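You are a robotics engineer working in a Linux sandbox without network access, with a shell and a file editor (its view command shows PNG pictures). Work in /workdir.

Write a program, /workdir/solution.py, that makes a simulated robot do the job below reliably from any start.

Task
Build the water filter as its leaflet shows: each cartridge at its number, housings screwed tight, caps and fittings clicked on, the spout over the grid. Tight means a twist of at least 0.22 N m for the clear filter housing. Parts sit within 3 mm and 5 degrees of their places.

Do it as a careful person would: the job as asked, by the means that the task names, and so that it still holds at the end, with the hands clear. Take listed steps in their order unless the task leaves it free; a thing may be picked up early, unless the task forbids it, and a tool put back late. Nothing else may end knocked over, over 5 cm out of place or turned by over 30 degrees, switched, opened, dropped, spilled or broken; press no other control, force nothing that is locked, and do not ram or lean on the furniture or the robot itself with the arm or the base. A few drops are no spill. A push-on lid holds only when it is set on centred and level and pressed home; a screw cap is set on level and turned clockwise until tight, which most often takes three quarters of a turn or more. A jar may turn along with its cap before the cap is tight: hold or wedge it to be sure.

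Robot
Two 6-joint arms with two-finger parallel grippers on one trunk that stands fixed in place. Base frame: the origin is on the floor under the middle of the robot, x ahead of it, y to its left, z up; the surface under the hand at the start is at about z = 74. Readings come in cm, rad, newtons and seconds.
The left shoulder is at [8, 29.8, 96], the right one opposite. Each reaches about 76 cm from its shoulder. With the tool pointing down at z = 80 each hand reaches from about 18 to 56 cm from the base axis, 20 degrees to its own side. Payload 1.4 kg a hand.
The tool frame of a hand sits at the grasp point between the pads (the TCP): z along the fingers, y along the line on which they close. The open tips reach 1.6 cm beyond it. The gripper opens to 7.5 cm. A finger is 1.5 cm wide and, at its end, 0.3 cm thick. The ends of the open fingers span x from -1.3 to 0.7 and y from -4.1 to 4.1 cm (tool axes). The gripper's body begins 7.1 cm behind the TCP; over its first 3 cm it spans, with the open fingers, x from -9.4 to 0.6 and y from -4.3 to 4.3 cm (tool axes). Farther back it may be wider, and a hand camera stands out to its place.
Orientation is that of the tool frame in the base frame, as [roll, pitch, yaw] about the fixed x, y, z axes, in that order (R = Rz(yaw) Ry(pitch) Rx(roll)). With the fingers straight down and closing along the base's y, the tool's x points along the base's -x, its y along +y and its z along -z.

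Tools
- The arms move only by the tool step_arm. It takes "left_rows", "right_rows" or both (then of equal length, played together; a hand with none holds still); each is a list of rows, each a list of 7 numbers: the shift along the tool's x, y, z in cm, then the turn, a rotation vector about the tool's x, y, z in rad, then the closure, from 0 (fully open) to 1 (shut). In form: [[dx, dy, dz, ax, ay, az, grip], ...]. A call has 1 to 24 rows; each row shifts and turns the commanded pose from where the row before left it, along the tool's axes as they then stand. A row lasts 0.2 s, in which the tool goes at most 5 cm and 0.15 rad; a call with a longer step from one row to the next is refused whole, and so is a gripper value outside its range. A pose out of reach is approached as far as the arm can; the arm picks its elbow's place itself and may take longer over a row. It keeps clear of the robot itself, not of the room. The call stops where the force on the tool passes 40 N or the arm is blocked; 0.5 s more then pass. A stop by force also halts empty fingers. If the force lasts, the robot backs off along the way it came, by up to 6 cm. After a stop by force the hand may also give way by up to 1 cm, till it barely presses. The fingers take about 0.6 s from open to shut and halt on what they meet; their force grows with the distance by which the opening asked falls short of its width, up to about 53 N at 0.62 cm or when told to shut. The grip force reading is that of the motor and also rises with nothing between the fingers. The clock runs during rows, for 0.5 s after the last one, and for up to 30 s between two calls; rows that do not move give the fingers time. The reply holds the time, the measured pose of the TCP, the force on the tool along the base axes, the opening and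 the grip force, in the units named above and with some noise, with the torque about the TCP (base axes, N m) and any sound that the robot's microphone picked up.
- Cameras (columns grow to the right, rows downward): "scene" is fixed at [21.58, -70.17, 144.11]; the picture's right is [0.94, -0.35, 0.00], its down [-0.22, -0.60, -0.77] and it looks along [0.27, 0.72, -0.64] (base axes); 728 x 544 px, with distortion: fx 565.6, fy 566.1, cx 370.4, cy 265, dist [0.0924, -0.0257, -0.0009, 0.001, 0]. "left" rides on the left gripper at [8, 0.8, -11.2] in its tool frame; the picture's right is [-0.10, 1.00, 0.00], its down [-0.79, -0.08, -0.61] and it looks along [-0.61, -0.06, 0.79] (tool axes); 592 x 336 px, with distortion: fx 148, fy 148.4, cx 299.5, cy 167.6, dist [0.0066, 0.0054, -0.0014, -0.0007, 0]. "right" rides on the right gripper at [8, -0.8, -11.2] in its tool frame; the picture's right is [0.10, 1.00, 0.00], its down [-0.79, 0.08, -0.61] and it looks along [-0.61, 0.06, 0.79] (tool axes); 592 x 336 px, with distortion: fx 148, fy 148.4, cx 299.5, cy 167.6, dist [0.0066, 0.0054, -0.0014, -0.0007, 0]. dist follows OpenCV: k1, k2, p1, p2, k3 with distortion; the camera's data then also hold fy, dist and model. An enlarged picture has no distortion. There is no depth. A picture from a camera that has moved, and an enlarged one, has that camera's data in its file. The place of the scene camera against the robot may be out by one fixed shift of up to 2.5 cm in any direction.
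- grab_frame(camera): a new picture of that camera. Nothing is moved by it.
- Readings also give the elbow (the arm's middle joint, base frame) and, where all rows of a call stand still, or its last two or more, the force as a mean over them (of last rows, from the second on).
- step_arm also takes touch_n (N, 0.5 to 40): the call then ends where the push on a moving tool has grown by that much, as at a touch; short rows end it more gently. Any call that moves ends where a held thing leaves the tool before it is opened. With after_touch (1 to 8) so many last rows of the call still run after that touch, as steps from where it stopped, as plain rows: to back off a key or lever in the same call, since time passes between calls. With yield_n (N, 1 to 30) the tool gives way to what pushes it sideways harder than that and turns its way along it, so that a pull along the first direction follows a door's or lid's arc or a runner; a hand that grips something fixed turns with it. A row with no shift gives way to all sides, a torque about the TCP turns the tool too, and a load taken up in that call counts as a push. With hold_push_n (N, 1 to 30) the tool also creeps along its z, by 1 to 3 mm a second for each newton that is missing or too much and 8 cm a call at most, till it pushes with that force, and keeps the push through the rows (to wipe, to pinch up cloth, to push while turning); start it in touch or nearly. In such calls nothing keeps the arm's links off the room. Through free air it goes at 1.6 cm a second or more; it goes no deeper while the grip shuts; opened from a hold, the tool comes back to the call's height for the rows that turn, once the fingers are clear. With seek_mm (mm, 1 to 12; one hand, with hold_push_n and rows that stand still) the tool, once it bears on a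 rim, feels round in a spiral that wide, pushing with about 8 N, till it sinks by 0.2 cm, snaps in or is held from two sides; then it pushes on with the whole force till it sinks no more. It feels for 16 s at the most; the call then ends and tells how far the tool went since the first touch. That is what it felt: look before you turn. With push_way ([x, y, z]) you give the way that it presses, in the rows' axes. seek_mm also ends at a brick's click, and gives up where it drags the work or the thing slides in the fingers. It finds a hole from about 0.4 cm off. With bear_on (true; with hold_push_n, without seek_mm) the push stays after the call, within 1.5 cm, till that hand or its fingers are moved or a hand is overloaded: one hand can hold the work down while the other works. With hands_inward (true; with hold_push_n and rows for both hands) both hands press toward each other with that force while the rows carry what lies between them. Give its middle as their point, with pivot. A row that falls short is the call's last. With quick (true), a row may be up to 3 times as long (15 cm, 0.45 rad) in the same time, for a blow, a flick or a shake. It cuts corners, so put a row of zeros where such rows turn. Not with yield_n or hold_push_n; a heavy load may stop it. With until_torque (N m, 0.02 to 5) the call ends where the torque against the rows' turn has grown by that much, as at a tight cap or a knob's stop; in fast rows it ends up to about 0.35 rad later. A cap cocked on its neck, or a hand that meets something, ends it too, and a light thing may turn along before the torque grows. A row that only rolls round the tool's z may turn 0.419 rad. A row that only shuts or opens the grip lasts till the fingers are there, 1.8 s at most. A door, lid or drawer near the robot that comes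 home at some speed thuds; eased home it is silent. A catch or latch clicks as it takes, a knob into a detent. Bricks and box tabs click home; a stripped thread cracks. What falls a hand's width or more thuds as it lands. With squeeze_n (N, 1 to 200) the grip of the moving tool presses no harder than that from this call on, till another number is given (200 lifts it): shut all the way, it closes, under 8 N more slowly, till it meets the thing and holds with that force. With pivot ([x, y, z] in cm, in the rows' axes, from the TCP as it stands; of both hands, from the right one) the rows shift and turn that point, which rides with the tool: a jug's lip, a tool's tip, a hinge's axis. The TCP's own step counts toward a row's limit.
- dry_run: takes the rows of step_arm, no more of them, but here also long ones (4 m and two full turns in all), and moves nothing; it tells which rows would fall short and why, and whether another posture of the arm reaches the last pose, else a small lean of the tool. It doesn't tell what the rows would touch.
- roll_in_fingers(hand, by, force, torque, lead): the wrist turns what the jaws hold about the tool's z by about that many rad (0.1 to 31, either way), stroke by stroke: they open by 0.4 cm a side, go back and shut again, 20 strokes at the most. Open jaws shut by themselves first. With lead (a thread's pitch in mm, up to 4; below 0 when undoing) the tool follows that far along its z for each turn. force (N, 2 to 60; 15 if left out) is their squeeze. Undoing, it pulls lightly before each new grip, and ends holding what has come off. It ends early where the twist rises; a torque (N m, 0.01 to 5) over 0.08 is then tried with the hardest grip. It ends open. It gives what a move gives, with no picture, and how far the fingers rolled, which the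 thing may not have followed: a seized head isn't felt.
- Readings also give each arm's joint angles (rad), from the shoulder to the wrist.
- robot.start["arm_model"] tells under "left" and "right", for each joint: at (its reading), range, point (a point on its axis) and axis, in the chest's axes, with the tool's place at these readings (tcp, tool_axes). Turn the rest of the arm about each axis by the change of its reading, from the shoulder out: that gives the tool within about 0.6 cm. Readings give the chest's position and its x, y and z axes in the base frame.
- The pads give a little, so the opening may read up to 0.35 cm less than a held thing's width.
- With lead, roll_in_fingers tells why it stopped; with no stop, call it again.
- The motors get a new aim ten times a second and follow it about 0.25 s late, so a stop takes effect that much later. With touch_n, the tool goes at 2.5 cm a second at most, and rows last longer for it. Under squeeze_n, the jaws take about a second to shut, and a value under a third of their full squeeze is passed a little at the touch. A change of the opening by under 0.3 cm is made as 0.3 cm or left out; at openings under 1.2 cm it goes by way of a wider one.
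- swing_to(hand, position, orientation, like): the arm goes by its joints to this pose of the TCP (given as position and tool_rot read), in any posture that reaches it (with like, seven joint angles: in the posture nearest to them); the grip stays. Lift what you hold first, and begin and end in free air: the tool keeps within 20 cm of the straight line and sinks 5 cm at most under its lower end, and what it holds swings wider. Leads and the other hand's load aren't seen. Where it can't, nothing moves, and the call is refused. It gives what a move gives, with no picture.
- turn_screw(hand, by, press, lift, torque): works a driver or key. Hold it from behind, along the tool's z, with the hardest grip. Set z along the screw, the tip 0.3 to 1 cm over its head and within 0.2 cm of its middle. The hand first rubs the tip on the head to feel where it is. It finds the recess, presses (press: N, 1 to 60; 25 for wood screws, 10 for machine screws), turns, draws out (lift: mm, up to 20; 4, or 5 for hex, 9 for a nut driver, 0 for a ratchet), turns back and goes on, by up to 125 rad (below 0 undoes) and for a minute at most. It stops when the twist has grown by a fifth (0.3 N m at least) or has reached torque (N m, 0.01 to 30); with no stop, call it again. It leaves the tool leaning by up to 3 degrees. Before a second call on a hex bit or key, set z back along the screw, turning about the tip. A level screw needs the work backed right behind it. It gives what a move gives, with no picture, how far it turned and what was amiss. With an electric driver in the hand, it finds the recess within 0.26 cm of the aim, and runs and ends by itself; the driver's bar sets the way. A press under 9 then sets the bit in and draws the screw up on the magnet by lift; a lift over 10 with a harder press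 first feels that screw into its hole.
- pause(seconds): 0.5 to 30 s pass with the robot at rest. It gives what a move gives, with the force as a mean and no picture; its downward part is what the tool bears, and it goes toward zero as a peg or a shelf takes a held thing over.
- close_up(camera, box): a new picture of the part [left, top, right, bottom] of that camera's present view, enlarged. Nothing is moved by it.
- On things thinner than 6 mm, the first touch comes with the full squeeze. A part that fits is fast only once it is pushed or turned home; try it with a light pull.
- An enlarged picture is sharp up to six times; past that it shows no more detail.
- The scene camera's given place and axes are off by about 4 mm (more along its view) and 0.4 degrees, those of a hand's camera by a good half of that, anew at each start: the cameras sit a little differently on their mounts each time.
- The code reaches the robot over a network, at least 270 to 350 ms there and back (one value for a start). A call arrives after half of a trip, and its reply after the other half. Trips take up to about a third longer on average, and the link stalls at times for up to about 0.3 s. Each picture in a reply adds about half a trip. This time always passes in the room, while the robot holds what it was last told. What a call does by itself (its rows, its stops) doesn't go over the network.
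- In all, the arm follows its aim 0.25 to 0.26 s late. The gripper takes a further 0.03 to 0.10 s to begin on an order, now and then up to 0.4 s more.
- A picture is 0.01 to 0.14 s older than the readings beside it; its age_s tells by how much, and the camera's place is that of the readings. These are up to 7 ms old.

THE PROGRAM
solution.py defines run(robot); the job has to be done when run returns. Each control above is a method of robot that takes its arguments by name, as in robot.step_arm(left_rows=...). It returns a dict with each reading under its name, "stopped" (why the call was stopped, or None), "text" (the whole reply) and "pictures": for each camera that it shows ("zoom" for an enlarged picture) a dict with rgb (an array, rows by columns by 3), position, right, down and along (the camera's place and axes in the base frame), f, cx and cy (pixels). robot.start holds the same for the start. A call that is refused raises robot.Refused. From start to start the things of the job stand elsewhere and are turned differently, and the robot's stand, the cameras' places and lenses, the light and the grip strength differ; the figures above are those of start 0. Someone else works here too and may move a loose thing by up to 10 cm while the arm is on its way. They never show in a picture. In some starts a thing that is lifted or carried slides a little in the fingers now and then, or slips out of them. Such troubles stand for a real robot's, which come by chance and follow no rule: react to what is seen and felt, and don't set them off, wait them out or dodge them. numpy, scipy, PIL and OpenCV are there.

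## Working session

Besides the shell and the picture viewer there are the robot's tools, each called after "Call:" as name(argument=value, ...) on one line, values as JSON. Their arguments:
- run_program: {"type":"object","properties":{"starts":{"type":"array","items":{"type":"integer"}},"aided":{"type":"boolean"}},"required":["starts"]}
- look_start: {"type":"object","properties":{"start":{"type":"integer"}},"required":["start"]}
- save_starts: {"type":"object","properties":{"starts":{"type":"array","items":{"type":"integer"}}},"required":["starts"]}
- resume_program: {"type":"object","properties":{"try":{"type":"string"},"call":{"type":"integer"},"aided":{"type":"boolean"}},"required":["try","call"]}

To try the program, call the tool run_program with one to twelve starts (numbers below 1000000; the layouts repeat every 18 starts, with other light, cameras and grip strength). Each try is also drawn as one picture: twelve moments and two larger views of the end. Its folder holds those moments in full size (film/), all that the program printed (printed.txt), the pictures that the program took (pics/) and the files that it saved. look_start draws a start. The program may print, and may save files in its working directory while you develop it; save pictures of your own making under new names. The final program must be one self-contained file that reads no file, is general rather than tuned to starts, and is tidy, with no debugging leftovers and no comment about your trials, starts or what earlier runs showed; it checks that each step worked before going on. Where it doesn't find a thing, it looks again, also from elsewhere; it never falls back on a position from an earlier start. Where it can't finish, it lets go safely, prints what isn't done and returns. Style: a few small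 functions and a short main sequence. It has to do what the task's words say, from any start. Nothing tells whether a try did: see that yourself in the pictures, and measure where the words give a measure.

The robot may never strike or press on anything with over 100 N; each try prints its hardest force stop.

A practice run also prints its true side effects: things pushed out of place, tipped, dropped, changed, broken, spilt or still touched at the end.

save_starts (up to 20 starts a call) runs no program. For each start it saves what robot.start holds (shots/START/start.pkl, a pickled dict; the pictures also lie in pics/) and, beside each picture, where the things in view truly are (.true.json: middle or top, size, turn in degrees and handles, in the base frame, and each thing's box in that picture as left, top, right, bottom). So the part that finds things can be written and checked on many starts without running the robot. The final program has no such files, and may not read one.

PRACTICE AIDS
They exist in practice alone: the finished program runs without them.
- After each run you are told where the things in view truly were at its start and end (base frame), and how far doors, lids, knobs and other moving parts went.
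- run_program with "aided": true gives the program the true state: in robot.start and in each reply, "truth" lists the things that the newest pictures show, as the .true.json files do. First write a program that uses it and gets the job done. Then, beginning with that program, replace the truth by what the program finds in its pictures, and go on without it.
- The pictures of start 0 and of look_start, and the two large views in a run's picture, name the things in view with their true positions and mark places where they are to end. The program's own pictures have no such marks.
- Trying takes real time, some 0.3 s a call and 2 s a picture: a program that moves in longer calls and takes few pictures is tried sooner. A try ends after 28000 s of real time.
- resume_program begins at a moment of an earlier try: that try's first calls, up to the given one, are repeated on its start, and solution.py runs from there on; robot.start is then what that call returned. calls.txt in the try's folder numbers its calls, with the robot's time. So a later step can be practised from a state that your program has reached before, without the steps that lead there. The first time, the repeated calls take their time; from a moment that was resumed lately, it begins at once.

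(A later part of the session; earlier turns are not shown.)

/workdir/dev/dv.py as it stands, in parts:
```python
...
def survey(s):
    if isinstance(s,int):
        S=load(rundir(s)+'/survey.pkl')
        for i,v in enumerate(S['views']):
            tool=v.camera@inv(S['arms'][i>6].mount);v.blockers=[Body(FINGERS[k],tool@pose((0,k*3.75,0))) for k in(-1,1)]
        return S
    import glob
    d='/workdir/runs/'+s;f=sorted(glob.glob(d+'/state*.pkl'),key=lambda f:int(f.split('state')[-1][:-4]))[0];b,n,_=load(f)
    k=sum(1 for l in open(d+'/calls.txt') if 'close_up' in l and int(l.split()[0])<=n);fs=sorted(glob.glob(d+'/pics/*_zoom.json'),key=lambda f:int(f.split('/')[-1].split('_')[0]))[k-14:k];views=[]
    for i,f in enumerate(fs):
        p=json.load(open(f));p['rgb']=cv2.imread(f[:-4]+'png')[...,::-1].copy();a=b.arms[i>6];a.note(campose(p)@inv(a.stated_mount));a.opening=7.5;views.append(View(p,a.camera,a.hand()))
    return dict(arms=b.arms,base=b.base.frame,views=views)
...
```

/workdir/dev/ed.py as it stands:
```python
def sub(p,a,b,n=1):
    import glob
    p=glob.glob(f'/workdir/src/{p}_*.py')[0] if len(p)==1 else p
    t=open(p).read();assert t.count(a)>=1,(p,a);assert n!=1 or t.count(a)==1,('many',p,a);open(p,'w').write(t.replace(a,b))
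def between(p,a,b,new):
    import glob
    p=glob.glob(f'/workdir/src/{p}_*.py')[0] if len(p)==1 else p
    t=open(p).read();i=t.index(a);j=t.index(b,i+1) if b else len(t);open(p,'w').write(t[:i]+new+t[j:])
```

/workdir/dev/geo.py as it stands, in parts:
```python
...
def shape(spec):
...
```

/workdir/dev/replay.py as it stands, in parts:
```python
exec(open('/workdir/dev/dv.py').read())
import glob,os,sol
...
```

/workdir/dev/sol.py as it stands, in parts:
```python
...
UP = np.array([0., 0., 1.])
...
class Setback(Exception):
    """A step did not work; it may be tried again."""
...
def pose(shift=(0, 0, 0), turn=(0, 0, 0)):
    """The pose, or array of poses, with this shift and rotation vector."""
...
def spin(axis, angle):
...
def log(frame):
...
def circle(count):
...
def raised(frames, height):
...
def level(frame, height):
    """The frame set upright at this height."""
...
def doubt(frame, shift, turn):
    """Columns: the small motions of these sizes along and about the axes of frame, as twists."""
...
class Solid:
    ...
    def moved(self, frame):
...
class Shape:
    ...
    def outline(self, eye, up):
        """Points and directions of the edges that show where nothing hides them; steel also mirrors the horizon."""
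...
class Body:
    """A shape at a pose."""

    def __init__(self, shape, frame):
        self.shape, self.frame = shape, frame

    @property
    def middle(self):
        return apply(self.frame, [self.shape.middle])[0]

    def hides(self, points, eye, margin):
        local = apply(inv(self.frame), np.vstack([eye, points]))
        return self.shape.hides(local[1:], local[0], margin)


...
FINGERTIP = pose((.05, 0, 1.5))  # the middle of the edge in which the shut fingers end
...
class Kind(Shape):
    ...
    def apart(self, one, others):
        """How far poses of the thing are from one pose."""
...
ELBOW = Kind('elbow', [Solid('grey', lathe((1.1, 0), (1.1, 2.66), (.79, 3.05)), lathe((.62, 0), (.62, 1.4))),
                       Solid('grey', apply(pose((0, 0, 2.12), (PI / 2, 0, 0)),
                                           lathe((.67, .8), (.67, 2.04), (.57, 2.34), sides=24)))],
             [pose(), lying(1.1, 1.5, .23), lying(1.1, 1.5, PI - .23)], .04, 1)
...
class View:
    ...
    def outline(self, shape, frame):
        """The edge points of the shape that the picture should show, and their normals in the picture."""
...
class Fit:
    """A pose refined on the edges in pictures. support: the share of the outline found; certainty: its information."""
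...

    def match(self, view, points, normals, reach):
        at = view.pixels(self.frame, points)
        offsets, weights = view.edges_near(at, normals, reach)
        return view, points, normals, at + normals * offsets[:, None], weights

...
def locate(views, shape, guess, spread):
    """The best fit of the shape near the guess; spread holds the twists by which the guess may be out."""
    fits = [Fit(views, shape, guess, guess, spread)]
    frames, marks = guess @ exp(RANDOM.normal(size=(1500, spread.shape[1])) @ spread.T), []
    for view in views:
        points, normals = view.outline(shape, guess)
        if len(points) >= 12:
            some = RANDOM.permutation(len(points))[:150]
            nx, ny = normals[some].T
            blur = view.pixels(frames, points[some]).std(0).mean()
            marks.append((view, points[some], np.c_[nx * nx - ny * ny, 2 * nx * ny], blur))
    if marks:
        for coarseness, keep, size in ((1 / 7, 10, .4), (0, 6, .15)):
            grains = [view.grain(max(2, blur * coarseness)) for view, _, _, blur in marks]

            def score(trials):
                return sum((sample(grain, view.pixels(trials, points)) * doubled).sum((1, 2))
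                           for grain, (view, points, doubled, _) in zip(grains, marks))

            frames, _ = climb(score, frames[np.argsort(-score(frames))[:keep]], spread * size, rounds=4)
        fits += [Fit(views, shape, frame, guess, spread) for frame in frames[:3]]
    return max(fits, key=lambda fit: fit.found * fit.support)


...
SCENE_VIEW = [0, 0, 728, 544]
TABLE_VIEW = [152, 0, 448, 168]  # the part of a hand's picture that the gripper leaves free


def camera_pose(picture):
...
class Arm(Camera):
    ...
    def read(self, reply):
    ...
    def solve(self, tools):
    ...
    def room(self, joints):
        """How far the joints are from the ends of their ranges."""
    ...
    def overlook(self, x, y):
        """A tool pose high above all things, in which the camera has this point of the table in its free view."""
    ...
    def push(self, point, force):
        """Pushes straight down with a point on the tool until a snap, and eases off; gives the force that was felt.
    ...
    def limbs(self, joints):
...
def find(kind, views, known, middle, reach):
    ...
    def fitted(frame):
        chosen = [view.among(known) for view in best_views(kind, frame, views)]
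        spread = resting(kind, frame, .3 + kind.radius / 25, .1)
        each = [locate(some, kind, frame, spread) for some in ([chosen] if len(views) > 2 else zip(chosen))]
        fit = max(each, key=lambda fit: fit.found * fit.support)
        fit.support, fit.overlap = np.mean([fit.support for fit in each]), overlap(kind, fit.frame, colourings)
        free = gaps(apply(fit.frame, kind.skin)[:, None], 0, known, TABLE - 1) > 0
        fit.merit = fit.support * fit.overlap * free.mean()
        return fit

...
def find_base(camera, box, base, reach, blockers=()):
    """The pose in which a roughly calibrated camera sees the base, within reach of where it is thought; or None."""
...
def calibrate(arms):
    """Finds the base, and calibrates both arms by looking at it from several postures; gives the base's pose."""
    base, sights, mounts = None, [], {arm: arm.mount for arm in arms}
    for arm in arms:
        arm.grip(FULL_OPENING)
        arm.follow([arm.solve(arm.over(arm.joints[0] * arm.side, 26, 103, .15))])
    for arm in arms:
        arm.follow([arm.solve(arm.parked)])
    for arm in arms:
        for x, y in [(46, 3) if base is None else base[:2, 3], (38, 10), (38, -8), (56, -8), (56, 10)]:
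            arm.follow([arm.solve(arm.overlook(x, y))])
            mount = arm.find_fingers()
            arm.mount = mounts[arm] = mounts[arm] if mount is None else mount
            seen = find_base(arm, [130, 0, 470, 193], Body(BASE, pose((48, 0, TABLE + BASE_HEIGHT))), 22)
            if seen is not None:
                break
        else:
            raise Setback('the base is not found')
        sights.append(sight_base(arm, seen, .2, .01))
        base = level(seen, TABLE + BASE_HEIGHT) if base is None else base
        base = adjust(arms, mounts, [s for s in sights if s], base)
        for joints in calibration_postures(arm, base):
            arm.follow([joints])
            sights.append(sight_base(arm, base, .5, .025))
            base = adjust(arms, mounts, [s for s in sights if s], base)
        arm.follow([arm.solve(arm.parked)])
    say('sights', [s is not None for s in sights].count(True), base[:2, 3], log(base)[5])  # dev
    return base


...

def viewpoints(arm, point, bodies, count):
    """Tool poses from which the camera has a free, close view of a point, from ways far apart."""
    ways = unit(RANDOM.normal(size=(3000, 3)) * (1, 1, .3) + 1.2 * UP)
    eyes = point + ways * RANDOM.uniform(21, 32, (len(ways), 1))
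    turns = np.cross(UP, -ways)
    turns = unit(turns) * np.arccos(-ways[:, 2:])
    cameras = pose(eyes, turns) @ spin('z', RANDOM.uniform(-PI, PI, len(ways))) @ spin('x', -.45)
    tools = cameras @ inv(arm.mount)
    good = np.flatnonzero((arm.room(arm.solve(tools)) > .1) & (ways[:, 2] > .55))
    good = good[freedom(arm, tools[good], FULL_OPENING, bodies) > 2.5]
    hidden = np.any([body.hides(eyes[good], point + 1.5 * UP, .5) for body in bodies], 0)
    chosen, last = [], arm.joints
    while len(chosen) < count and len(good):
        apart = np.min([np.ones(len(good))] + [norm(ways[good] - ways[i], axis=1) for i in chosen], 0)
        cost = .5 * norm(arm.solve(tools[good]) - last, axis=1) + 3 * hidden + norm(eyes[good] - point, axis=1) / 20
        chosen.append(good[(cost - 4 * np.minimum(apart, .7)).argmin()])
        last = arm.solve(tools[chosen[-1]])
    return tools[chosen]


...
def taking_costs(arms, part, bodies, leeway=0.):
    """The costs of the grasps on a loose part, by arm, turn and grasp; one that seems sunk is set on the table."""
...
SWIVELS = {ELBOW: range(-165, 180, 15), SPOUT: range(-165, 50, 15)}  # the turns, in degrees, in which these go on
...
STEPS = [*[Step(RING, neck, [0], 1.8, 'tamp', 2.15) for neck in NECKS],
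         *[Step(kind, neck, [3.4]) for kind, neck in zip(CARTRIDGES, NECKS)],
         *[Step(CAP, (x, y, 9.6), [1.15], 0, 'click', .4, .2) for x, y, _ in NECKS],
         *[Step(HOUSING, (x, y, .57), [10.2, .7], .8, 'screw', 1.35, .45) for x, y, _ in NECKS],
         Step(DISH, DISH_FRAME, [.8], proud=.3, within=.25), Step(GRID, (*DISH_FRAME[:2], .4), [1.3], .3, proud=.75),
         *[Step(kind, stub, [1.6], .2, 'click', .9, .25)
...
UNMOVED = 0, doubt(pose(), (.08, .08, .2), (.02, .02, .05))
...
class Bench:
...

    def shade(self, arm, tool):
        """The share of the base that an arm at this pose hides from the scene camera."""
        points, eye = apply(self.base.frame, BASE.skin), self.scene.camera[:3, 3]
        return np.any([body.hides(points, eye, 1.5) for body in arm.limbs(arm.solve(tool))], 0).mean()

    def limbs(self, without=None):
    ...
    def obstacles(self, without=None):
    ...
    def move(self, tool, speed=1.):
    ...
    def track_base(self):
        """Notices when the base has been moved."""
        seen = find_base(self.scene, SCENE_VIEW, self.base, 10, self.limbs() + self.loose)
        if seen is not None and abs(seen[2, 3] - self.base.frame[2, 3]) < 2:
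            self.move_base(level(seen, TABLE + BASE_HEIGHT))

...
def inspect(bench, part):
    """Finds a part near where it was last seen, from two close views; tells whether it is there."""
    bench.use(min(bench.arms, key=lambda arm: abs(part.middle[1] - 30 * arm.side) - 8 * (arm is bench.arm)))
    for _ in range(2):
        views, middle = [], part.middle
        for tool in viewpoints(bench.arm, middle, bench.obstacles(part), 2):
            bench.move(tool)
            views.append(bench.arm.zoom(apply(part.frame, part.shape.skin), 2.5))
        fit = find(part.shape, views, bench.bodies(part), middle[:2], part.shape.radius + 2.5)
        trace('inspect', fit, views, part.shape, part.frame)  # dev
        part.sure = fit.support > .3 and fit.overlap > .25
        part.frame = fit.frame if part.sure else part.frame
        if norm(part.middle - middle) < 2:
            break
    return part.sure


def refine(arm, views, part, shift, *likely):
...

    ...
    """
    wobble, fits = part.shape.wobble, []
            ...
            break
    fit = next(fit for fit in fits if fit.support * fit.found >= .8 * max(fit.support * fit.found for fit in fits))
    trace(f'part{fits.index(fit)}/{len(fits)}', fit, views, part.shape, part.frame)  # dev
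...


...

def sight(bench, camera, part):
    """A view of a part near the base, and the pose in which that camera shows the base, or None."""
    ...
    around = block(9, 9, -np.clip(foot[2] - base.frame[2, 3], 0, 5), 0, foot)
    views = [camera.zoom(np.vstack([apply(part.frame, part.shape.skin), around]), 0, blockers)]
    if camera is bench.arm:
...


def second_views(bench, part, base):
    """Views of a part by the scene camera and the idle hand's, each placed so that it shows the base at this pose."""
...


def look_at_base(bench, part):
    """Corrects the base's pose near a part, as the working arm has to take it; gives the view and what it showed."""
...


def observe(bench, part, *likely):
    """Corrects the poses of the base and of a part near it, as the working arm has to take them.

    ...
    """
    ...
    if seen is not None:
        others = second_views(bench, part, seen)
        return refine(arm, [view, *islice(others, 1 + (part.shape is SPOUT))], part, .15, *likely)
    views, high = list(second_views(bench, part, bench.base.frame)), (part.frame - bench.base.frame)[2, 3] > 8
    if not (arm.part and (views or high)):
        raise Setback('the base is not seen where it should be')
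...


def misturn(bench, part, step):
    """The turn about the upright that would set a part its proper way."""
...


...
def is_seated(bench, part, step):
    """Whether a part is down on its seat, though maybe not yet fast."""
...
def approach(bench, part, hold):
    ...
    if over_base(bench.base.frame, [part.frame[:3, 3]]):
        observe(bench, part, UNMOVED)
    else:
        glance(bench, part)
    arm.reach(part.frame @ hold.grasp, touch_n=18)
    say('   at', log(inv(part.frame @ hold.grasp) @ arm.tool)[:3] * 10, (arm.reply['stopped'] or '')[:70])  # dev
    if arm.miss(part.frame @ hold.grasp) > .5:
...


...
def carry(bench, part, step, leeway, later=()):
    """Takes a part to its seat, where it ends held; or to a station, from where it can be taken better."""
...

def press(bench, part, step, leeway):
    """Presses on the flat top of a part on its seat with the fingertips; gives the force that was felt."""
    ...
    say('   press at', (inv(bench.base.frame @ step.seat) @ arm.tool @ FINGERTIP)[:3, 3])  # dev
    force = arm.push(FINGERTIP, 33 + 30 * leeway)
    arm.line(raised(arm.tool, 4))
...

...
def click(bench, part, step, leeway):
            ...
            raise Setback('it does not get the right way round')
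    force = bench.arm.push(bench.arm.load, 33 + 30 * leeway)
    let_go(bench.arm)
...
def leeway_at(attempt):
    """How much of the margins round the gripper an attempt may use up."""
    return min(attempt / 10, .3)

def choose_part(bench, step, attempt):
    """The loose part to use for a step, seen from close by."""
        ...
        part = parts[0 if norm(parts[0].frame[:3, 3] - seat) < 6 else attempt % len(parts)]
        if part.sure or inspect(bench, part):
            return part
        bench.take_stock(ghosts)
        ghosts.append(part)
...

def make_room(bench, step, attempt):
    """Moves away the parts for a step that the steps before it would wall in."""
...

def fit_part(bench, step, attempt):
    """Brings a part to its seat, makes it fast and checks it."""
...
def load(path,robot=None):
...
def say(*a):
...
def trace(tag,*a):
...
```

View /workdir/pics/a.png

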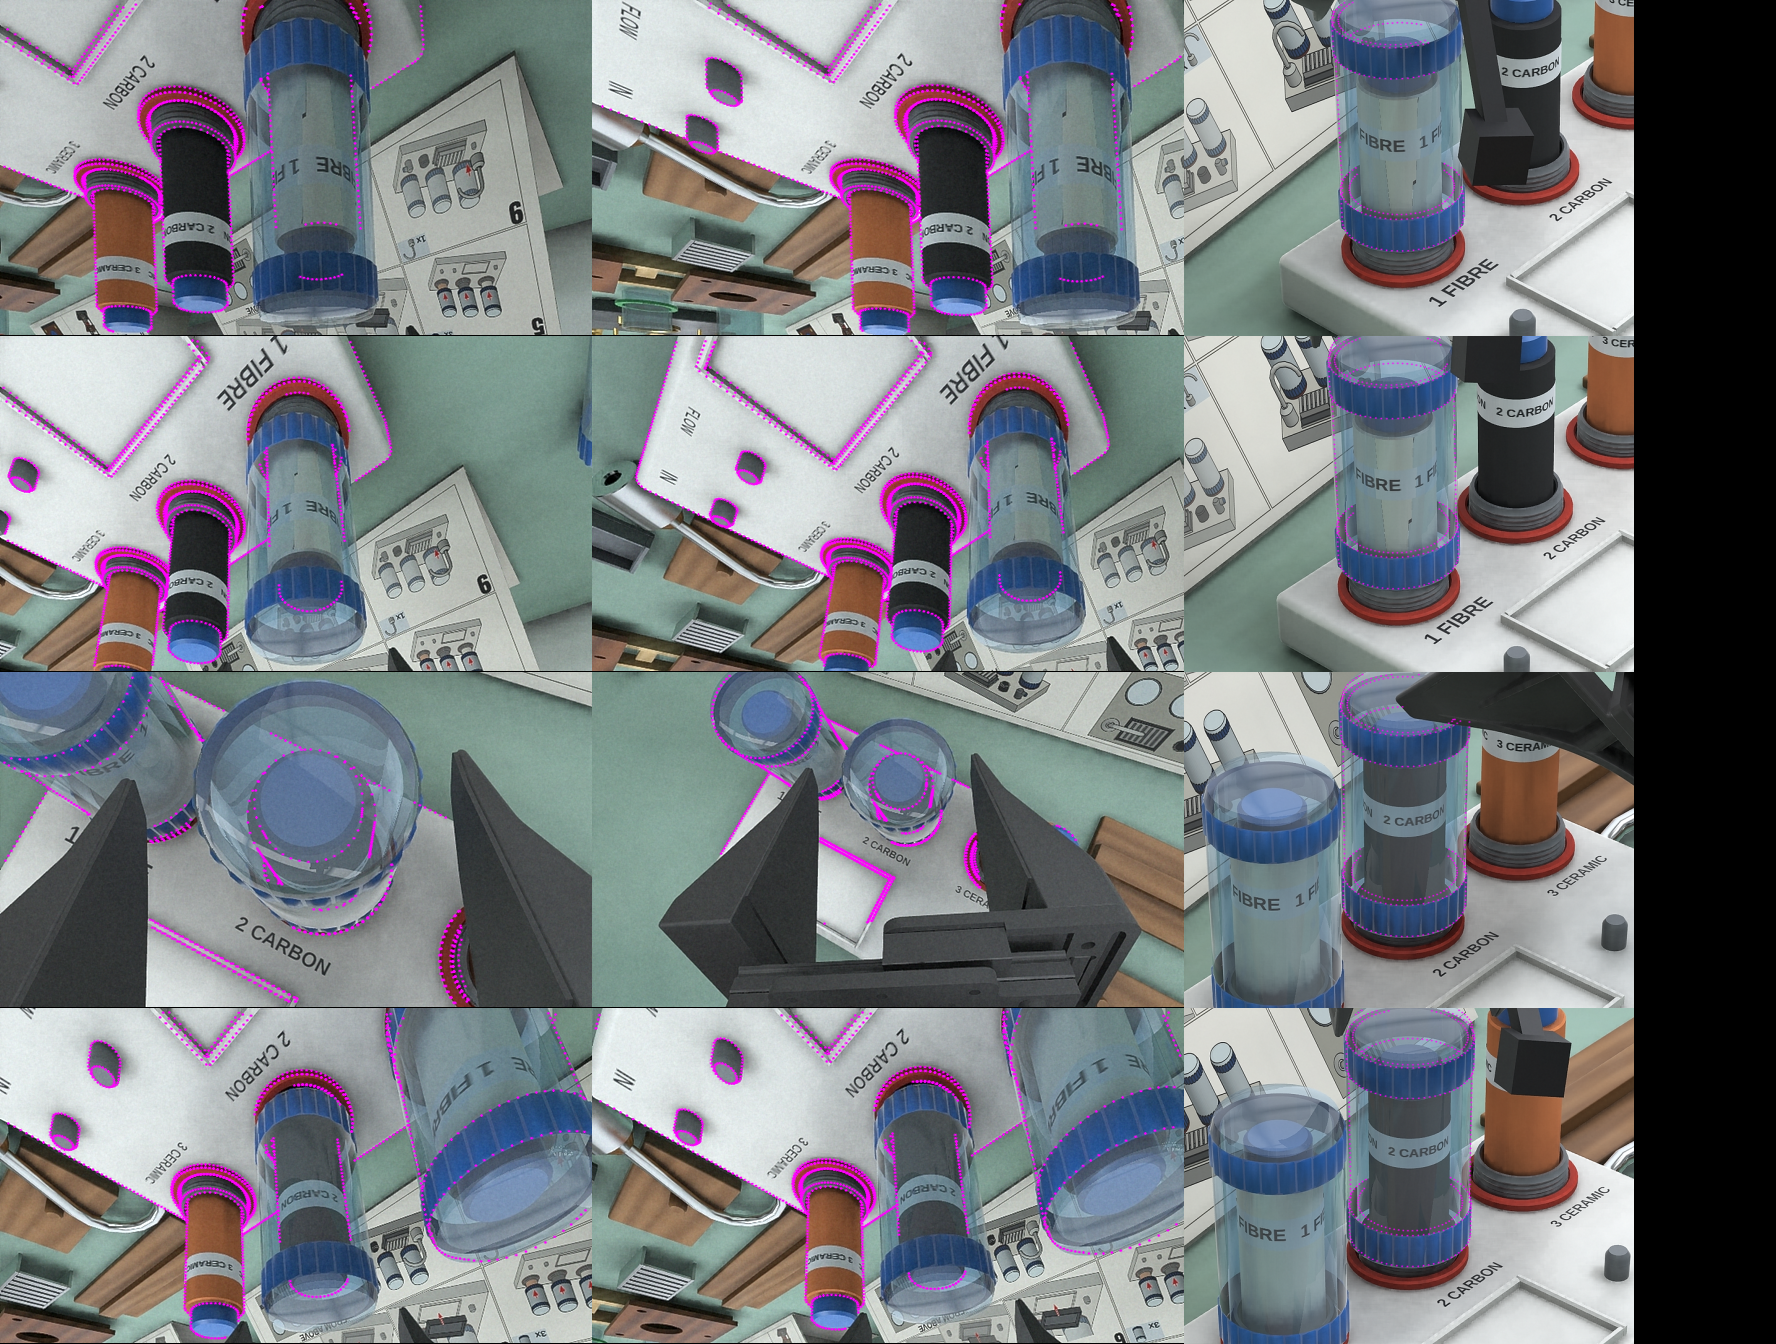

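```bash
cd /workdir/dev; cp -r ../src /tmp/src_ctx12; python - <<'E'
exec(open('/workdir/dev/ed.py').read())
# vision: one measure of how good a fit is
sub('d',"""    def match(self, view, points, normals, reach):""","""    @property
    def worth(self):
        return self.found * self.support

    def match(self, view, points, normals, reach):""")
sub('d',"return max(fits, key=lambda fit: fit.found * fit.support)","return max(fits, key=lambda fit: fit.worth)")
sub('f',"fit = max(each, key=lambda fit: fit.found * fit.support)","fit = max(each, key=lambda fit: fit.worth)")
sub('j',"fit = next(fit for fit in fits if fit.support * fit.found >= .8 * max(fit.support * fit.found for fit in fits))",
 "fit = next(fit for fit in fits if fit.worth >= .8 * max(fit.worth for fit in fits))")
# base tracking by hand
sub('e',"""TABLE_VIEW = [152, 0, 448, 168]  # the part of a hand's picture that the gripper leaves free
""","""TABLE_VIEW = [152, 0, 448, 168]  # the part of a hand's picture that the gripper leaves free
WIDER_VIEW = [130, 0, 470, 193]
""")
sub('g',"find_base(arm, [130, 0, 470, 193],","find_base(arm, WIDER_VIEW,")
sub('j','''        """Notices when the base has been moved."""
        seen = find_base(self.scene, SCENE_VIEW, self.base, 10, self.limbs() + self.loose)
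''','''        """Notices when the base has been moved, by the scene camera or else by the working hand's."""
        seen = find_base(self.scene, SCENE_VIEW, self.base, 10, self.limbs() + self.loose)
        if seen is None:
            self.move(self.arm.overlook(*self.base.frame[:2, 3]))
            seen = find_base(self.arm, WIDER_VIEW, self.base, 10, self.loose)
''')
sub('j','''    def shade(self, arm, tool):''','''    @property
    def onlookers(self):
        """The scene camera and the idle hand's."""
        return [self.scene, *(arm for arm in self.arms if arm is not self.arm)]

    def shade(self, arm, tool):''')
# viewpoints keep off the thing itself
sub('h','''def viewpoints(arm, point, bodies, count):
    """Tool poses from which the camera has a free, close view of a point, from ways far apart."""''',
'''def viewpoints(arm, point, radius, bodies, count):
    """Tool poses from which the camera has a free, close view of a ball round a point, from ways far apart."""''')
sub('h',"""    good = np.flatnonzero((arm.room(arm.solve(tools)) > .1) & (ways[:, 2] > .55))
""","""    clear = norm(tools[:, :3, 3] - point, axis=1) > radius + 5
    good = np.flatnonzero((arm.room(arm.solve(tools)) > .1) & (ways[:, 2] > .55) & clear)
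""")
sub('j',"viewpoints(bench.arm, middle, bench.obstacles(part), 2)","viewpoints(bench.arm, middle, part.shape.radius, bench.obstacles(part), 2)")
sub('j','def sight(bench, camera, part):','def sight(bench, camera, part, margin=0):')
sub('j',"around]), 0, blockers)]","around]), margin, blockers)]")
between('j','def second_views','def look_at_base','''def views_by(bench, cameras, part, base, margin=0):
    """Views of a part by those of these cameras that see it, each placed so that it shows the base at this pose."""
    for camera in cameras:
        wide = camera.view(camera.lens, bench.bodies(part) + bench.limbs(camera))
        if len(wide.outline(part.shape, part.frame)[0]) >= 15:
            view, seen = sight(bench, camera, part, margin)
            if seen is not None:
                view.camera, view.blockers[-1].frame = base @ inv(seen) @ view.camera, base
                yield view


''')
sub('j',"others = second_views(bench, part, seen)","others = views_by(bench, bench.onlookers, part, seen)")
sub('j',"""    views, high = list(second_views(bench, part, bench.base.frame)), (part.frame - bench.base.frame)[2, 3] > 8
""","""    views = list(views_by(bench, bench.onlookers, part, bench.base.frame))
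    high = (part.frame - bench.base.frame)[2, 3] > 8
""")
sub('j','''def misturn(bench, part, step):''','''def inspect_seat(bench, part, step):
    """Looks from all round whether a part stands on its seat, in whatever turn; if so, corrects its pose."""
    kind, base, last, views = part.shape, bench.base.frame, part.frame, []
    part.frame = level(last, 0)
    part.frame[:, 3] = raised(base @ step.seat, step.proud / 4)[:, 3]
    middle = part.frame[:3, 3] + kind.middle[2] * UP
    try:
        for tool in viewpoints(bench.arm, middle, kind.radius, bench.obstacles(part), 2):
            bench.move(tool)
            views += views_by(bench, [bench.arm], part, base, kind.radius / 2)
        views += views_by(bench, bench.onlookers, part, base, kind.radius / 2)
        frames = part.frame @ spin('z', circle(120 if kind in SWIVELS else 1))
    finally:
        part.frame = last
    spread = doubt(pose(), (.08, .08, step.proud / 3), (.02, .02, .03))
    rough = sorted((Fit(views, kind, frame, frame, spread, [4]) for frame in frames), key=lambda fit: fit.worth)
    fit = max((locate(views, kind, fit.frame, spread) for fit in rough[-4:]), key=lambda fit: fit.worth)
    trace('seat', fit, views, kind, frames[0]); say('   seat turn', len(views), np.degrees(log(inv(base) @ fit.frame)[5]), 'was', np.degrees(log(inv(base) @ last)[5]), (inv(base @ step.seat) @ fit.frame)[:3, 3] * 10)  # dev
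    if fit.support > .45 and len(views) > 1:
        part.frame, part.sure = fit.frame, True
        return True
    return False


def misturn(bench, part, step):''')
sub('k',"""        observe(bench, part, UNMOVED)
        if not is_seated(bench, part, step):
""","""        observe(bench, part, UNMOVED)
        if step.kind in SWIVELS:
            inspect_seat(bench, part, step)
        if not is_seated(bench, part, step):
""")
sub('k',"force = arm.push(FINGERTIP, 33 + 30 * leeway)","force = arm.push(FINGERTIP, push_force(leeway))")
sub('k',"force = bench.arm.push(bench.arm.load, 33 + 30 * leeway)","force = bench.arm.push(bench.arm.load, push_force(leeway))")
sub('k','''def press(bench, part, step, leeway):''','''def push_force(leeway):
    """Later attempts push harder."""
    return min(33 + 30 * leeway, 42)


def press(bench, part, step, leeway):''')
sub('l',"    return min(attempt / 10, .3)","    return attempt / 10")
sub('l',"""        if part.sure or inspect(bench, part):
            return part
""","""        maybe_on = attempt > 0 and step.fastening in ('click', 'screw')
        if part.sure or (maybe_on and inspect_seat(bench, part, step)) or inspect(bench, part):
            return part
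""")
between('l','def make_room','def fit_part','''def gets_walled_in(bench, part, built):
    """Whether these bodies would make a part much harder to take."""
    bodies = bench.obstacles(part)
    return any(taking_costs(bench.arms, part, bodies + built, leeway).min()
               > taking_costs(bench.arms, part, bodies, leeway).min() + 3 for leeway in (0, .6))


def make_room(bench, step, attempt):
    """Moves away the parts for a step that the steps before it would wall in."""
    built = [Body(done.kind, bench.base.frame @ done.seat) for done in STEPS[:STEPS.index(step)]
             if done.kind is not step.kind]
    if step.kind is ELBOW:  # small and grey, it is easily mistaken from afar
        choose_part(bench, step, 0)
    for part in bench.loose:
        if part.shape is step.kind and gets_walled_in(bench, part, built):
            say('  room', part.shape.name, attempt)  # dev
            if not (part.sure or inspect(bench, part)):
                raise Setback('it is not seen from close by')
            carry(bench, part, step, leeway_at(attempt), built)


''')
E
grep -n "second_views\|viewpoints(" ../src/*.py; python build.py; cat > /tmp/a5.py <<'E'
exec(open('/workdir/dev/dv.py').read())
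import glob
def first(d): return sorted(glob.glob(d+'/state*.pkl'),key=lambda f:int(f.split('state')[-1][:-4]))[0]
for d in sorted(glob.glob('/workdir/runs/03[6-9]_*')+glob.glob('/workdir/runs/04[01]_*')):
    if not glob.glob(d+'/state*.pkl'): continue
    b,n,i=load(first(d));t=time.process_time();out=[]
    for step in STEPS:
        if step is not next(s for s in STEPS if s.kind is step.kind): continue
        built=[Body(x.kind,b.base.frame@x.seat) for x in STEPS[:STEPS.index(step)] if x.kind is not step.kind]
        out+=[p.shape.name for p in b.loose if p.shape is step.kind and gets_walled_in(b,p,built)]
    print(d[14:],int(d.split('start')[1])%18,n,out,round(time.process_time()-t),flush=True)
E
python /tmp/a5.py
```

```text
../src/h_planning.py:87:def viewpoints(arm, point, radius, bodies, count):
../src/j_bench.py:107:        for tool in viewpoints(bench.arm, middle, part.shape.radius, bench.obstacles(part), 2):
../src/j_bench.py:220:        for tool in viewpoints(bench.arm, middle, kind.radius, bench.obstacles(part), 2):
036_start18 0 73 [] 12
036_start19 1 72 [] 11
036_start70 16 94 [] 10
037_start22 4 72 [] 13
037_start23 5 72 [] 12
037_start39 3 94 [] 10
038_start27 9 72 [] 11
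038_start29 11 72 [] 11
038_start30 12 84 ['elbow'] 9
039_start24 6 72 [] 10
039_start25 7 71 [] 8
039_start26 8 73 [] 10
040_start31 13 71 [] 10
040_start32 14 71 [] 10
040_start35 17 72 [] 12
041_start102 12 0 ['elbow'] 9
041_start103 13 0 [] 13
```

```bash
cd /workdir; ls; ls src dev; wc -l src/*; df -h /workdir | tail -1; cat dev/xk.py
```

```text
dev
pics
runs
shots
solution.py
src
start0
dev:
__pycache__
b1.py
build.py
cal.pkl
cal2.pkl
dv.py
ed.py
eng0.py
f1.py
f2.py
f5.sh
found0.pkl
found026_start0.pkl
found026_start17.pkl
found026_start2.pkl
found026_start5.pkl
found1.pkl
found10.pkl
found11.pkl
found12.pkl
found13.pkl
found14.pkl
found15.pkl
found16.pkl
found17.pkl
found2.pkl
found3.pkl
found4.pkl
found5.pkl
found6.pkl
found7.pkl
found8.pkl
found9.pkl
gauge.pkl
geo.py
harness.py
kin.py
marks.py
p1.py
p2.py
pv.py
replay.py
s1.py
sheet.py
show.py
sol.py
src_ctx4
src_ctx6
sum.sh
tr.sh
trunk.pkl
v1.py
v2.py
x1.py
x10.py
x11.py
x12.py
x2.py
x3.py
x4.py
x5.py
x6.py
x7.py
x8.py
x9.py
xk.py
xlib.py
xp.py

src:
a_geometry.py
b_shapes.py
c_parts.py
d_vision.py
e_arm.py
f_finding.py
g_calibration.py
h_planning.py
i_job.py
j_bench.py
k_handling.py
l_main.py
  141 src/a_geometry.py
  164 src/b_shapes.py
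  126 src/c_parts.py
  165 src/d_vision.py
  264 src/e_arm.py
  106 src/f_finding.py
  106 src/g_calibration.py
  217 src/h_planning.py
   59 src/i_job.py
  261 src/j_bench.py
  249 src/k_handling.py
  113 src/l_main.py
 1971 total
/dev/vda        252G   64G   18G  79% /
KEEP=True;TRIES=5;LIMIT=140
```

```bash
cd /workdir; cat src/j_bench.py src/l_main.py
```

```text
# ---------------------------------------------------------------- knowing where things are

# Pairs of a rise and a spread: how a part may be off its pose.
UNMOVED = 0, doubt(pose(), (.08, .08, .2), (.02, .02, .05))
UPRIGHT = 0, doubt(pose(), (.05, .05, .3), (.004, .004, .05))
HANGING = .85, doubt(pose(), (.12, .12, .2), (.2, .2, .05))


class Part(Body):
    """A loose thing; sure tells whether it has been seen from close by where it is now."""
    sure = False


class Bench:
    """The arms and cameras, the base with all that is built onto it, and the loose things."""

    def __init__(self, robot):
        self.arms, self.scene = [Arm(robot, 'left'), Arm(robot, 'right')], SceneCamera(robot)
        self.arm, self.base, self.table, self.loose, self.stock = self.arms[0], None, None, [], list(STOCK)

    def set_up(self):
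        """Calibrates the arms and the scene camera on the base, and finds all loose things."""
        self.table = calibrate(self.arms)
        self.base = Body(BASE, self.table)
        for arm in self.arms:
            arm.parked = min(map(arm.aside, (.6, .9, 1.2, 1.5)), key=lambda tool: self.shade(arm, tool))
            arm.follow([arm.solve(arm.parked)])
        seen = find_base(self.scene, SCENE_VIEW, self.base, 2, self.limbs())
        if seen is not None:
            self.scene.camera = self.base.frame @ inv(seen) @ self.scene.camera
        self.take_stock()

    @property
    def snapped(self):
        return any(arm.snapped for arm in self.arms)

    @property
    def onlookers(self):
        """The scene camera and the idle hand's."""
        return [self.scene, *(arm for arm in self.arms if arm is not self.arm)]

    def shade(self, arm, tool):
        """The share of the base that an arm at this pose hides from the scene camera."""
        points, eye = apply(self.base.frame, BASE.skin), self.scene.camera[:3, 3]
        return np.any([body.hides(points, eye, 1.5) for body in arm.limbs(arm.solve(tool))], 0).mean()

    def limbs(self, without=None):
        return [body for arm in self.arms if arm is not without for body in (*arm.hand()[:2], *arm.limbs(arm.joints))]

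    def bodies(self, without=None):
        return [self.base, *(part for part in self.loose if part is not without)]

    def obstacles(self, without=None):
        return [*self.bodies(without), Body(SURROUNDINGS, self.table)]

    def use(self, arm):
        """Makes this the working arm; the other one gets out of its way."""
        if arm is not self.arm:
            self.move(self.arm.parked)
        self.arm = arm

    def move(self, tool, speed=1.):
        travel(self.arm, tool, self.obstacles(self.arm.part), speed)

    def take_stock(self, ghosts=()):
        """Finds all loose things in pictures of the whole table; ghosts are things that were not really there."""
        views = []
        for arm in sorted(self.arms, key=lambda arm: arm is not self.arm):
            self.use(arm)
            for x, y in ((6, -6), (-14, -6), (-14, 12), (8, 14), (10, 30), (-2, 40), (-16, 32)):
                self.move(arm.overlook(*self.table[:2, 3] + (x, y * arm.side) + RANDOM.uniform(-2, 2, 2)))
                views.append(arm.picture(TABLE_VIEW))
        self.loose = list(map(Part, self.stock, find_all(self.stock, views, self.base, ghosts)))

    def track_base(self):
        """Notices when the base has been moved, by the scene camera or else by the working hand's."""
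        seen = find_base(self.scene, SCENE_VIEW, self.base, 10, self.limbs() + self.loose)
        if seen is None:
            self.move(self.arm.overlook(*self.base.frame[:2, 3]))
            seen = find_base(self.arm, WIDER_VIEW, self.base, 10, self.loose)
        if seen is not None and abs(seen[2, 3] - self.base.frame[2, 3]) < 2:
            self.move_base(level(seen, TABLE + BASE_HEIGHT))

    def move_base(self, seen, point=(0, 0, 0)):
        """Gives the base a new pose, levelled about a point; the loose parts that stand on it go along."""
        frame = level(seen, 0)
        frame = pose(point - apply(frame @ inv(seen), [point])[0]) @ frame
        for part in self.loose:
            if part is not self.arm.part and over_base(self.base.frame, [part.frame[:3, 3]]):
                part.frame = frame @ inv(self.base.frame) @ part.frame
        self.base.frame = frame

    def attach(self, part, seat):
        """Makes a finished part a piece of the base's shape."""
        local = seat if len(part.shape.twins) > 2 else level(inv(self.base.frame) @ part.frame, seat[2, 3])
        solids = [Solid('steel', GRID.points)] if part.shape is GRID else part.shape.solids
        self.base.shape = Shape(*self.base.shape.solids, *(solid.moved(local) for solid in solids))
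        self.loose.remove(part)
        self.stock.remove(part.shape)


def inspect(bench, part):
    """Finds a part near where it was last seen, from two close views; tells whether it is there."""
    bench.use(min(bench.arms, key=lambda arm: abs(part.middle[1] - 30 * arm.side) - 8 * (arm is bench.arm)))
    for _ in range(2):
        views, middle = [], part.middle
        for tool in viewpoints(bench.arm, middle, part.shape.radius, bench.obstacles(part), 2):
            bench.move(tool)
            views.append(bench.arm.zoom(apply(part.frame, part.shape.skin), 2.5))
        fit = find(part.shape, views, bench.bodies(part), middle[:2], part.shape.radius + 2.5)
        trace('inspect', fit, views, part.shape, part.frame)  # dev
        part.sure = fit.support > .3 and fit.overlap > .25
        part.frame = fit.frame if part.sure else part.frame
        if norm(part.middle - middle) < 2:
            break
    return part.sure


def refine(arm, views, part, shift, *likely):
    """Corrects the pose of a part that is in the arm's fingers, or else stands off its pose by about this shift.

    likely: pairs of a rise and a spread to be tried first; a later one has to fit clearly better.
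    """
    wobble, fits = part.shape.wobble, []
    shifts, turns = (shift, shift, min(shift, .2) + 3 * wobble), (wobble, wobble, .04)
    spread = (doubt(inv(part.frame) @ arm.tool, .15, .05) if arm.part else
              doubt(inv(part.frame) @ pose(part.middle), shifts, turns))
    for rise, spread in (*likely, (0, spread), (0, 3 * spread)):
        fits.append(locate(views, part.shape, raised(part.frame, rise), spread))
        if fits[-1].support > .65:
            break
    fit = next(fit for fit in fits if fit.worth >= .8 * max(fit.worth for fit in fits))
    trace(f'part{fits.index(fit)}/{len(fits)}', fit, views, part.shape, part.frame)  # dev
    part.sure = fit.support > .35
    if not part.sure:
        raise Setback('it is not seen where it should be')
    part.frame = fit.frame
    arm.update_load()


def glance(bench, part):
    """Corrects the pose of a part that is in or near the hand, by that hand's camera."""
    arm = bench.arm
    arm.update_part()
    refine(arm, [arm.zoom(apply(part.frame, part.shape.skin), 1.5, bench.bodies(part))], part, .35)


def sight(bench, camera, part, margin=0):
    """A view of a part near the base, and the pose in which that camera shows the base, or None."""
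    base, foot = bench.base, part.frame[:3, 3]
    blockers = bench.bodies(part)[1:] + bench.limbs(camera)
    around = block(9, 9, -np.clip(foot[2] - base.frame[2, 3], 0, 5), 0, foot)
    views = [camera.zoom(np.vstack([apply(part.frame, part.shape.skin), around]), margin, blockers)]
    if camera is bench.arm:
        with suppress(Setback):
            views.append(camera.zoom(apply(base.frame, base.shape.skin), 0, blockers))
    among = [view.among([part]) for view in views]
    for shift in (.35, 1.2):
        spread = doubt(inv(base.frame) @ pose(foot), shift, (.006, .006, shift / 20))
        fit = locate(among, base.shape, base.frame, spread)
        if fit.support < .7:
            fit = locate(among, base.shape, fit.frame, spread * .2 / shift)
        trace(f'base by {camera.name}', fit, among, base.shape, base.frame)  # dev
        if fit.support > .48 and fit.found > 100:
            return views[0].among([Body(base.shape, fit.frame)]), fit.frame
    return views[0].among([base]), None


def views_by(bench, cameras, part, base, margin=0):
    """Views of a part by those of these cameras that see it, each placed so that it shows the base at this pose."""
    for camera in cameras:
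        wide = camera.view(camera.lens, bench.bodies(part) + bench.limbs(camera))
        if len(wide.outline(part.shape, part.frame)[0]) >= 15:
            view, seen = sight(bench, camera, part, margin)
            if seen is not None:
                view.camera, view.blockers[-1].frame = base @ inv(seen) @ view.camera, base
                yield view


def look_at_base(bench, part):
    """Corrects the base's pose near a part, as the working arm has to take it; gives the view and what it showed."""
    view, seen = sight(bench, bench.arm, part)
    if seen is not None:
        bench.move_base(seen, part.frame[:3, 3])
    return view, seen


def observe(bench, part, *likely):
    """Corrects the poses of the base and of a part near it, as the working arm has to take them.

    While a load is high over the base, that may be out of every camera's sight; it then keeps its pose.
    """
    arm = bench.arm
    arm.update_part()
    view, seen = look_at_base(bench, part)
    if seen is not None:
        others = views_by(bench, bench.onlookers, part, seen)
        return refine(arm, [view, *islice(others, 1 + (part.shape is SPOUT))], part, .15, *likely)
    views = list(views_by(bench, bench.onlookers, part, bench.base.frame))
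    high = (part.frame - bench.base.frame)[2, 3] > 8
    if not (arm.part and (views or high)):
        raise Setback('the base is not seen where it should be')
    refine(arm, [view], part, .15)
    if views:
        fit = locate(views, part.shape, part.frame, doubt(inv(part.frame) @ pose(part.middle), (.6, .6, .25), .005))
        trace('part by others', fit, views, part.shape, part.frame)  # dev
        if fit.support > .3:
            bench.move_base(pose((part.frame - fit.frame)[:3, 3]) @ bench.base.frame)
        elif not high:
            raise Setback('it is not seen over the base')


def inspect_seat(bench, part, step):
    """Looks from all round whether a part stands on its seat, in whatever turn; if so, corrects its pose."""
    kind, base, last, views = part.shape, bench.base.frame, part.frame, []
    part.frame = level(last, 0)
    part.frame[:, 3] = raised(base @ step.seat, step.proud / 4)[:, 3]
    middle = part.frame[:3, 3] + kind.middle[2] * UP
    try:
        for tool in viewpoints(bench.arm, middle, kind.radius, bench.obstacles(part), 2):
            bench.move(tool)
            views += views_by(bench, [bench.arm], part, base, kind.radius / 2)
        views += views_by(bench, bench.onlookers, part, base, kind.radius / 2)
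        frames = part.frame @ spin('z', circle(120 if kind in SWIVELS else 1))
    finally:
        part.frame = last
    spread = doubt(pose(), (.08, .08, step.proud / 3), (.02, .02, .03))
    rough = sorted((Fit(views, kind, frame, frame, spread, [4]) for frame in frames), key=lambda fit: fit.worth)
    fit = max((locate(views, kind, fit.frame, spread) for fit in rough[-4:]), key=lambda fit: fit.worth)
    trace('seat', fit, views, kind, frames[0]); say('   seat turn', len(views), np.degrees(log(inv(base) @ fit.frame)[5]), 'was', np.degrees(log(inv(base) @ last)[5]), (inv(base @ step.seat) @ fit.frame)[:3, 3] * 10)  # dev
    if fit.support > .45 and len(views) > 1:
        part.frame, part.sure = fit.frame, True
        return True
    return False


def misturn(bench, part, step):
    """The turn about the upright that would set a part its proper way."""
    turns = inv(level(part.frame, 0)) @ bench.base.frame @ step.kind.twins
    return min(log(turns)[:, 5], key=abs) * (len(turns) < 3)


def misfit(bench, part, step):
    """How far a part is from its seat: sideways, in the height of its foot, by its lean and by its turn."""
    local = inv(bench.base.frame @ step.seat) @ part.frame
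    lean = np.arccos(min(local[2, 2], 1))
    return norm(local[:2, 3]), abs(local[2, 3]) + lean * step.kind.high[0], lean, abs(misturn(bench, part, step))


def is_seated(bench, part, step):
    """Whether a part is down on its seat, though maybe not yet fast."""
    return np.less(misfit(bench, part, step)[:2], (.4, 1.15 * step.proud)).all()


def check(bench, part, step):
    """Looks at a part that should be on its seat; tells whether it is."""
    part.frame = level(part.frame, 0)
    part.frame[:, 3] = (bench.base.frame @ step.seat)[:, 3]
    observe(bench, part, UPRIGHT, *[HANGING] * (step.kind is RING))
    say('  misfit', np.array(misfit(bench, part, step)) * (10, 10, 57.3, 57.3))  # dev
    return np.less(misfit(bench, part, step), (.28, step.within, .075, .06)).all()
# ---------------------------------------------------------------- the sequence

def leeway_at(attempt):
    """How much of the margins round the gripper an attempt may use up."""
    return attempt / 10


def choose_part(bench, step, attempt):
    """The loose part to use for a step, seen from close by."""
    seat, ghosts = (bench.base.frame @ step.seat)[:3, 3], []
    for _ in range(4):
        parts = [part for part in bench.loose if part.shape is step.kind]
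        parts.sort(key=lambda part: norm(part.frame[:3, 3] - seat))
        part = parts[0 if norm(parts[0].frame[:3, 3] - seat) < 6 else attempt % len(parts)]
        maybe_on = attempt > 0 and step.fastening in ('click', 'screw')
        if part.sure or (maybe_on and inspect_seat(bench, part, step)) or inspect(bench, part):
            return part
        bench.take_stock(ghosts)
        ghosts.append(part)
    raise Setback('it is not found')


def gets_walled_in(bench, part, built):
    """Whether these bodies would make a part much harder to take."""
    bodies = bench.obstacles(part)
    return any(taking_costs(bench.arms, part, bodies + built, leeway).min()
               > taking_costs(bench.arms, part, bodies, leeway).min() + 3 for leeway in (0, .6))


def make_room(bench, step, attempt):
    """Moves away the parts for a step that the steps before it would wall in."""
    built = [Body(done.kind, bench.base.frame @ done.seat) for done in STEPS[:STEPS.index(step)]
             if done.kind is not step.kind]
    if step.kind is ELBOW:  # small and grey, it is easily mistaken from afar
        choose_part(bench, step, 0)
    for part in bench.loose:
        if part.shape is step.kind and gets_walled_in(bench, part, built):
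            say('  room', part.shape.name, attempt)  # dev
            if not (part.sure or inspect(bench, part)):
                raise Setback('it is not seen from close by')
            carry(bench, part, step, leeway_at(attempt), built)


def fit_part(bench, step, attempt):
    """Brings a part to its seat, makes it fast and checks it."""
    part = choose_part(bench, step, attempt)
    for _ in range(5):
        if bench.arm.part or (step.fastening and is_seated(bench, part, step)):
            break
        if not (part.sure or inspect(bench, part)):
            raise Setback('it is not where it was left')
        carry(bench, part, step, leeway_at(attempt))
    else:
        raise Setback('it does not get to its seat')
    for _ in range(4):
        if step.fastening:
            {'tamp': tamp, 'click': click, 'screw': screw}[step.fastening](bench, part, step, leeway_at(attempt))
        else:
            let_go(bench.arm)
        if check(bench, part, step):
            return bench.attach(part, step.seat)
        if not (step.fastening and is_seated(bench, part, step)):
            break
    raise Setback('it does not sit right')


def recover(bench, step):
    """Gets the hand empty and clear after a setback."""
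    arm, part = bench.arm, bench.arm.part
    arm.mishaps.append(arm.goal)
    arm.update_part()
    if part and arm.opening < max(arm.width - .6, arm.width / 2):
        arm.part, part.sure = None, False
    if arm.part and (step.kind is RING or not is_seated(bench, part, step)):
        with suppress(Setback):
            put_down(bench, arm.origin)
    with suppress(Setback):
        let_go(arm)
    with suppress(Setback):
        bench.move(arm.parked)
        bench.track_base()


def persist(bench, step, work):
    """Does the work for a step, trying again after setbacks; tells whether it is done."""
    for arm in bench.arms:
        arm.mishaps = []
    for attempt in range(7):
        checkpoint(bench, step, attempt, work)  # dev
        try:
            work(bench, step, attempt)
            return True
        except (Setback, bench.arm.robot.Refused) as trouble:
            print(f'{step.kind.name}: {trouble}')
            say('!! SETBACK', trouble, 'c', bench.arm.robot.n)  # dev
            recover(bench, step)
    return False


def run(robot):
    robot = Logged(robot)  # dev
    bench, left = Bench(robot), list(STEPS)
    try:
        bench.set_up() if not resumed(bench, left) else 0  # dev
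        # final: bench.set_up()
        for step in left:
            persist(bench, step, make_room)
        while left and persist(bench, left[0], fit_part):
            left.pop(0)
        bench.move(bench.arm.parked)
    except (Setback, robot.Refused) as trouble:
        print(trouble)
    print('Not done: ' + ', '.join(step.kind.name for step in left) if left else 'The water filter is built.')
```

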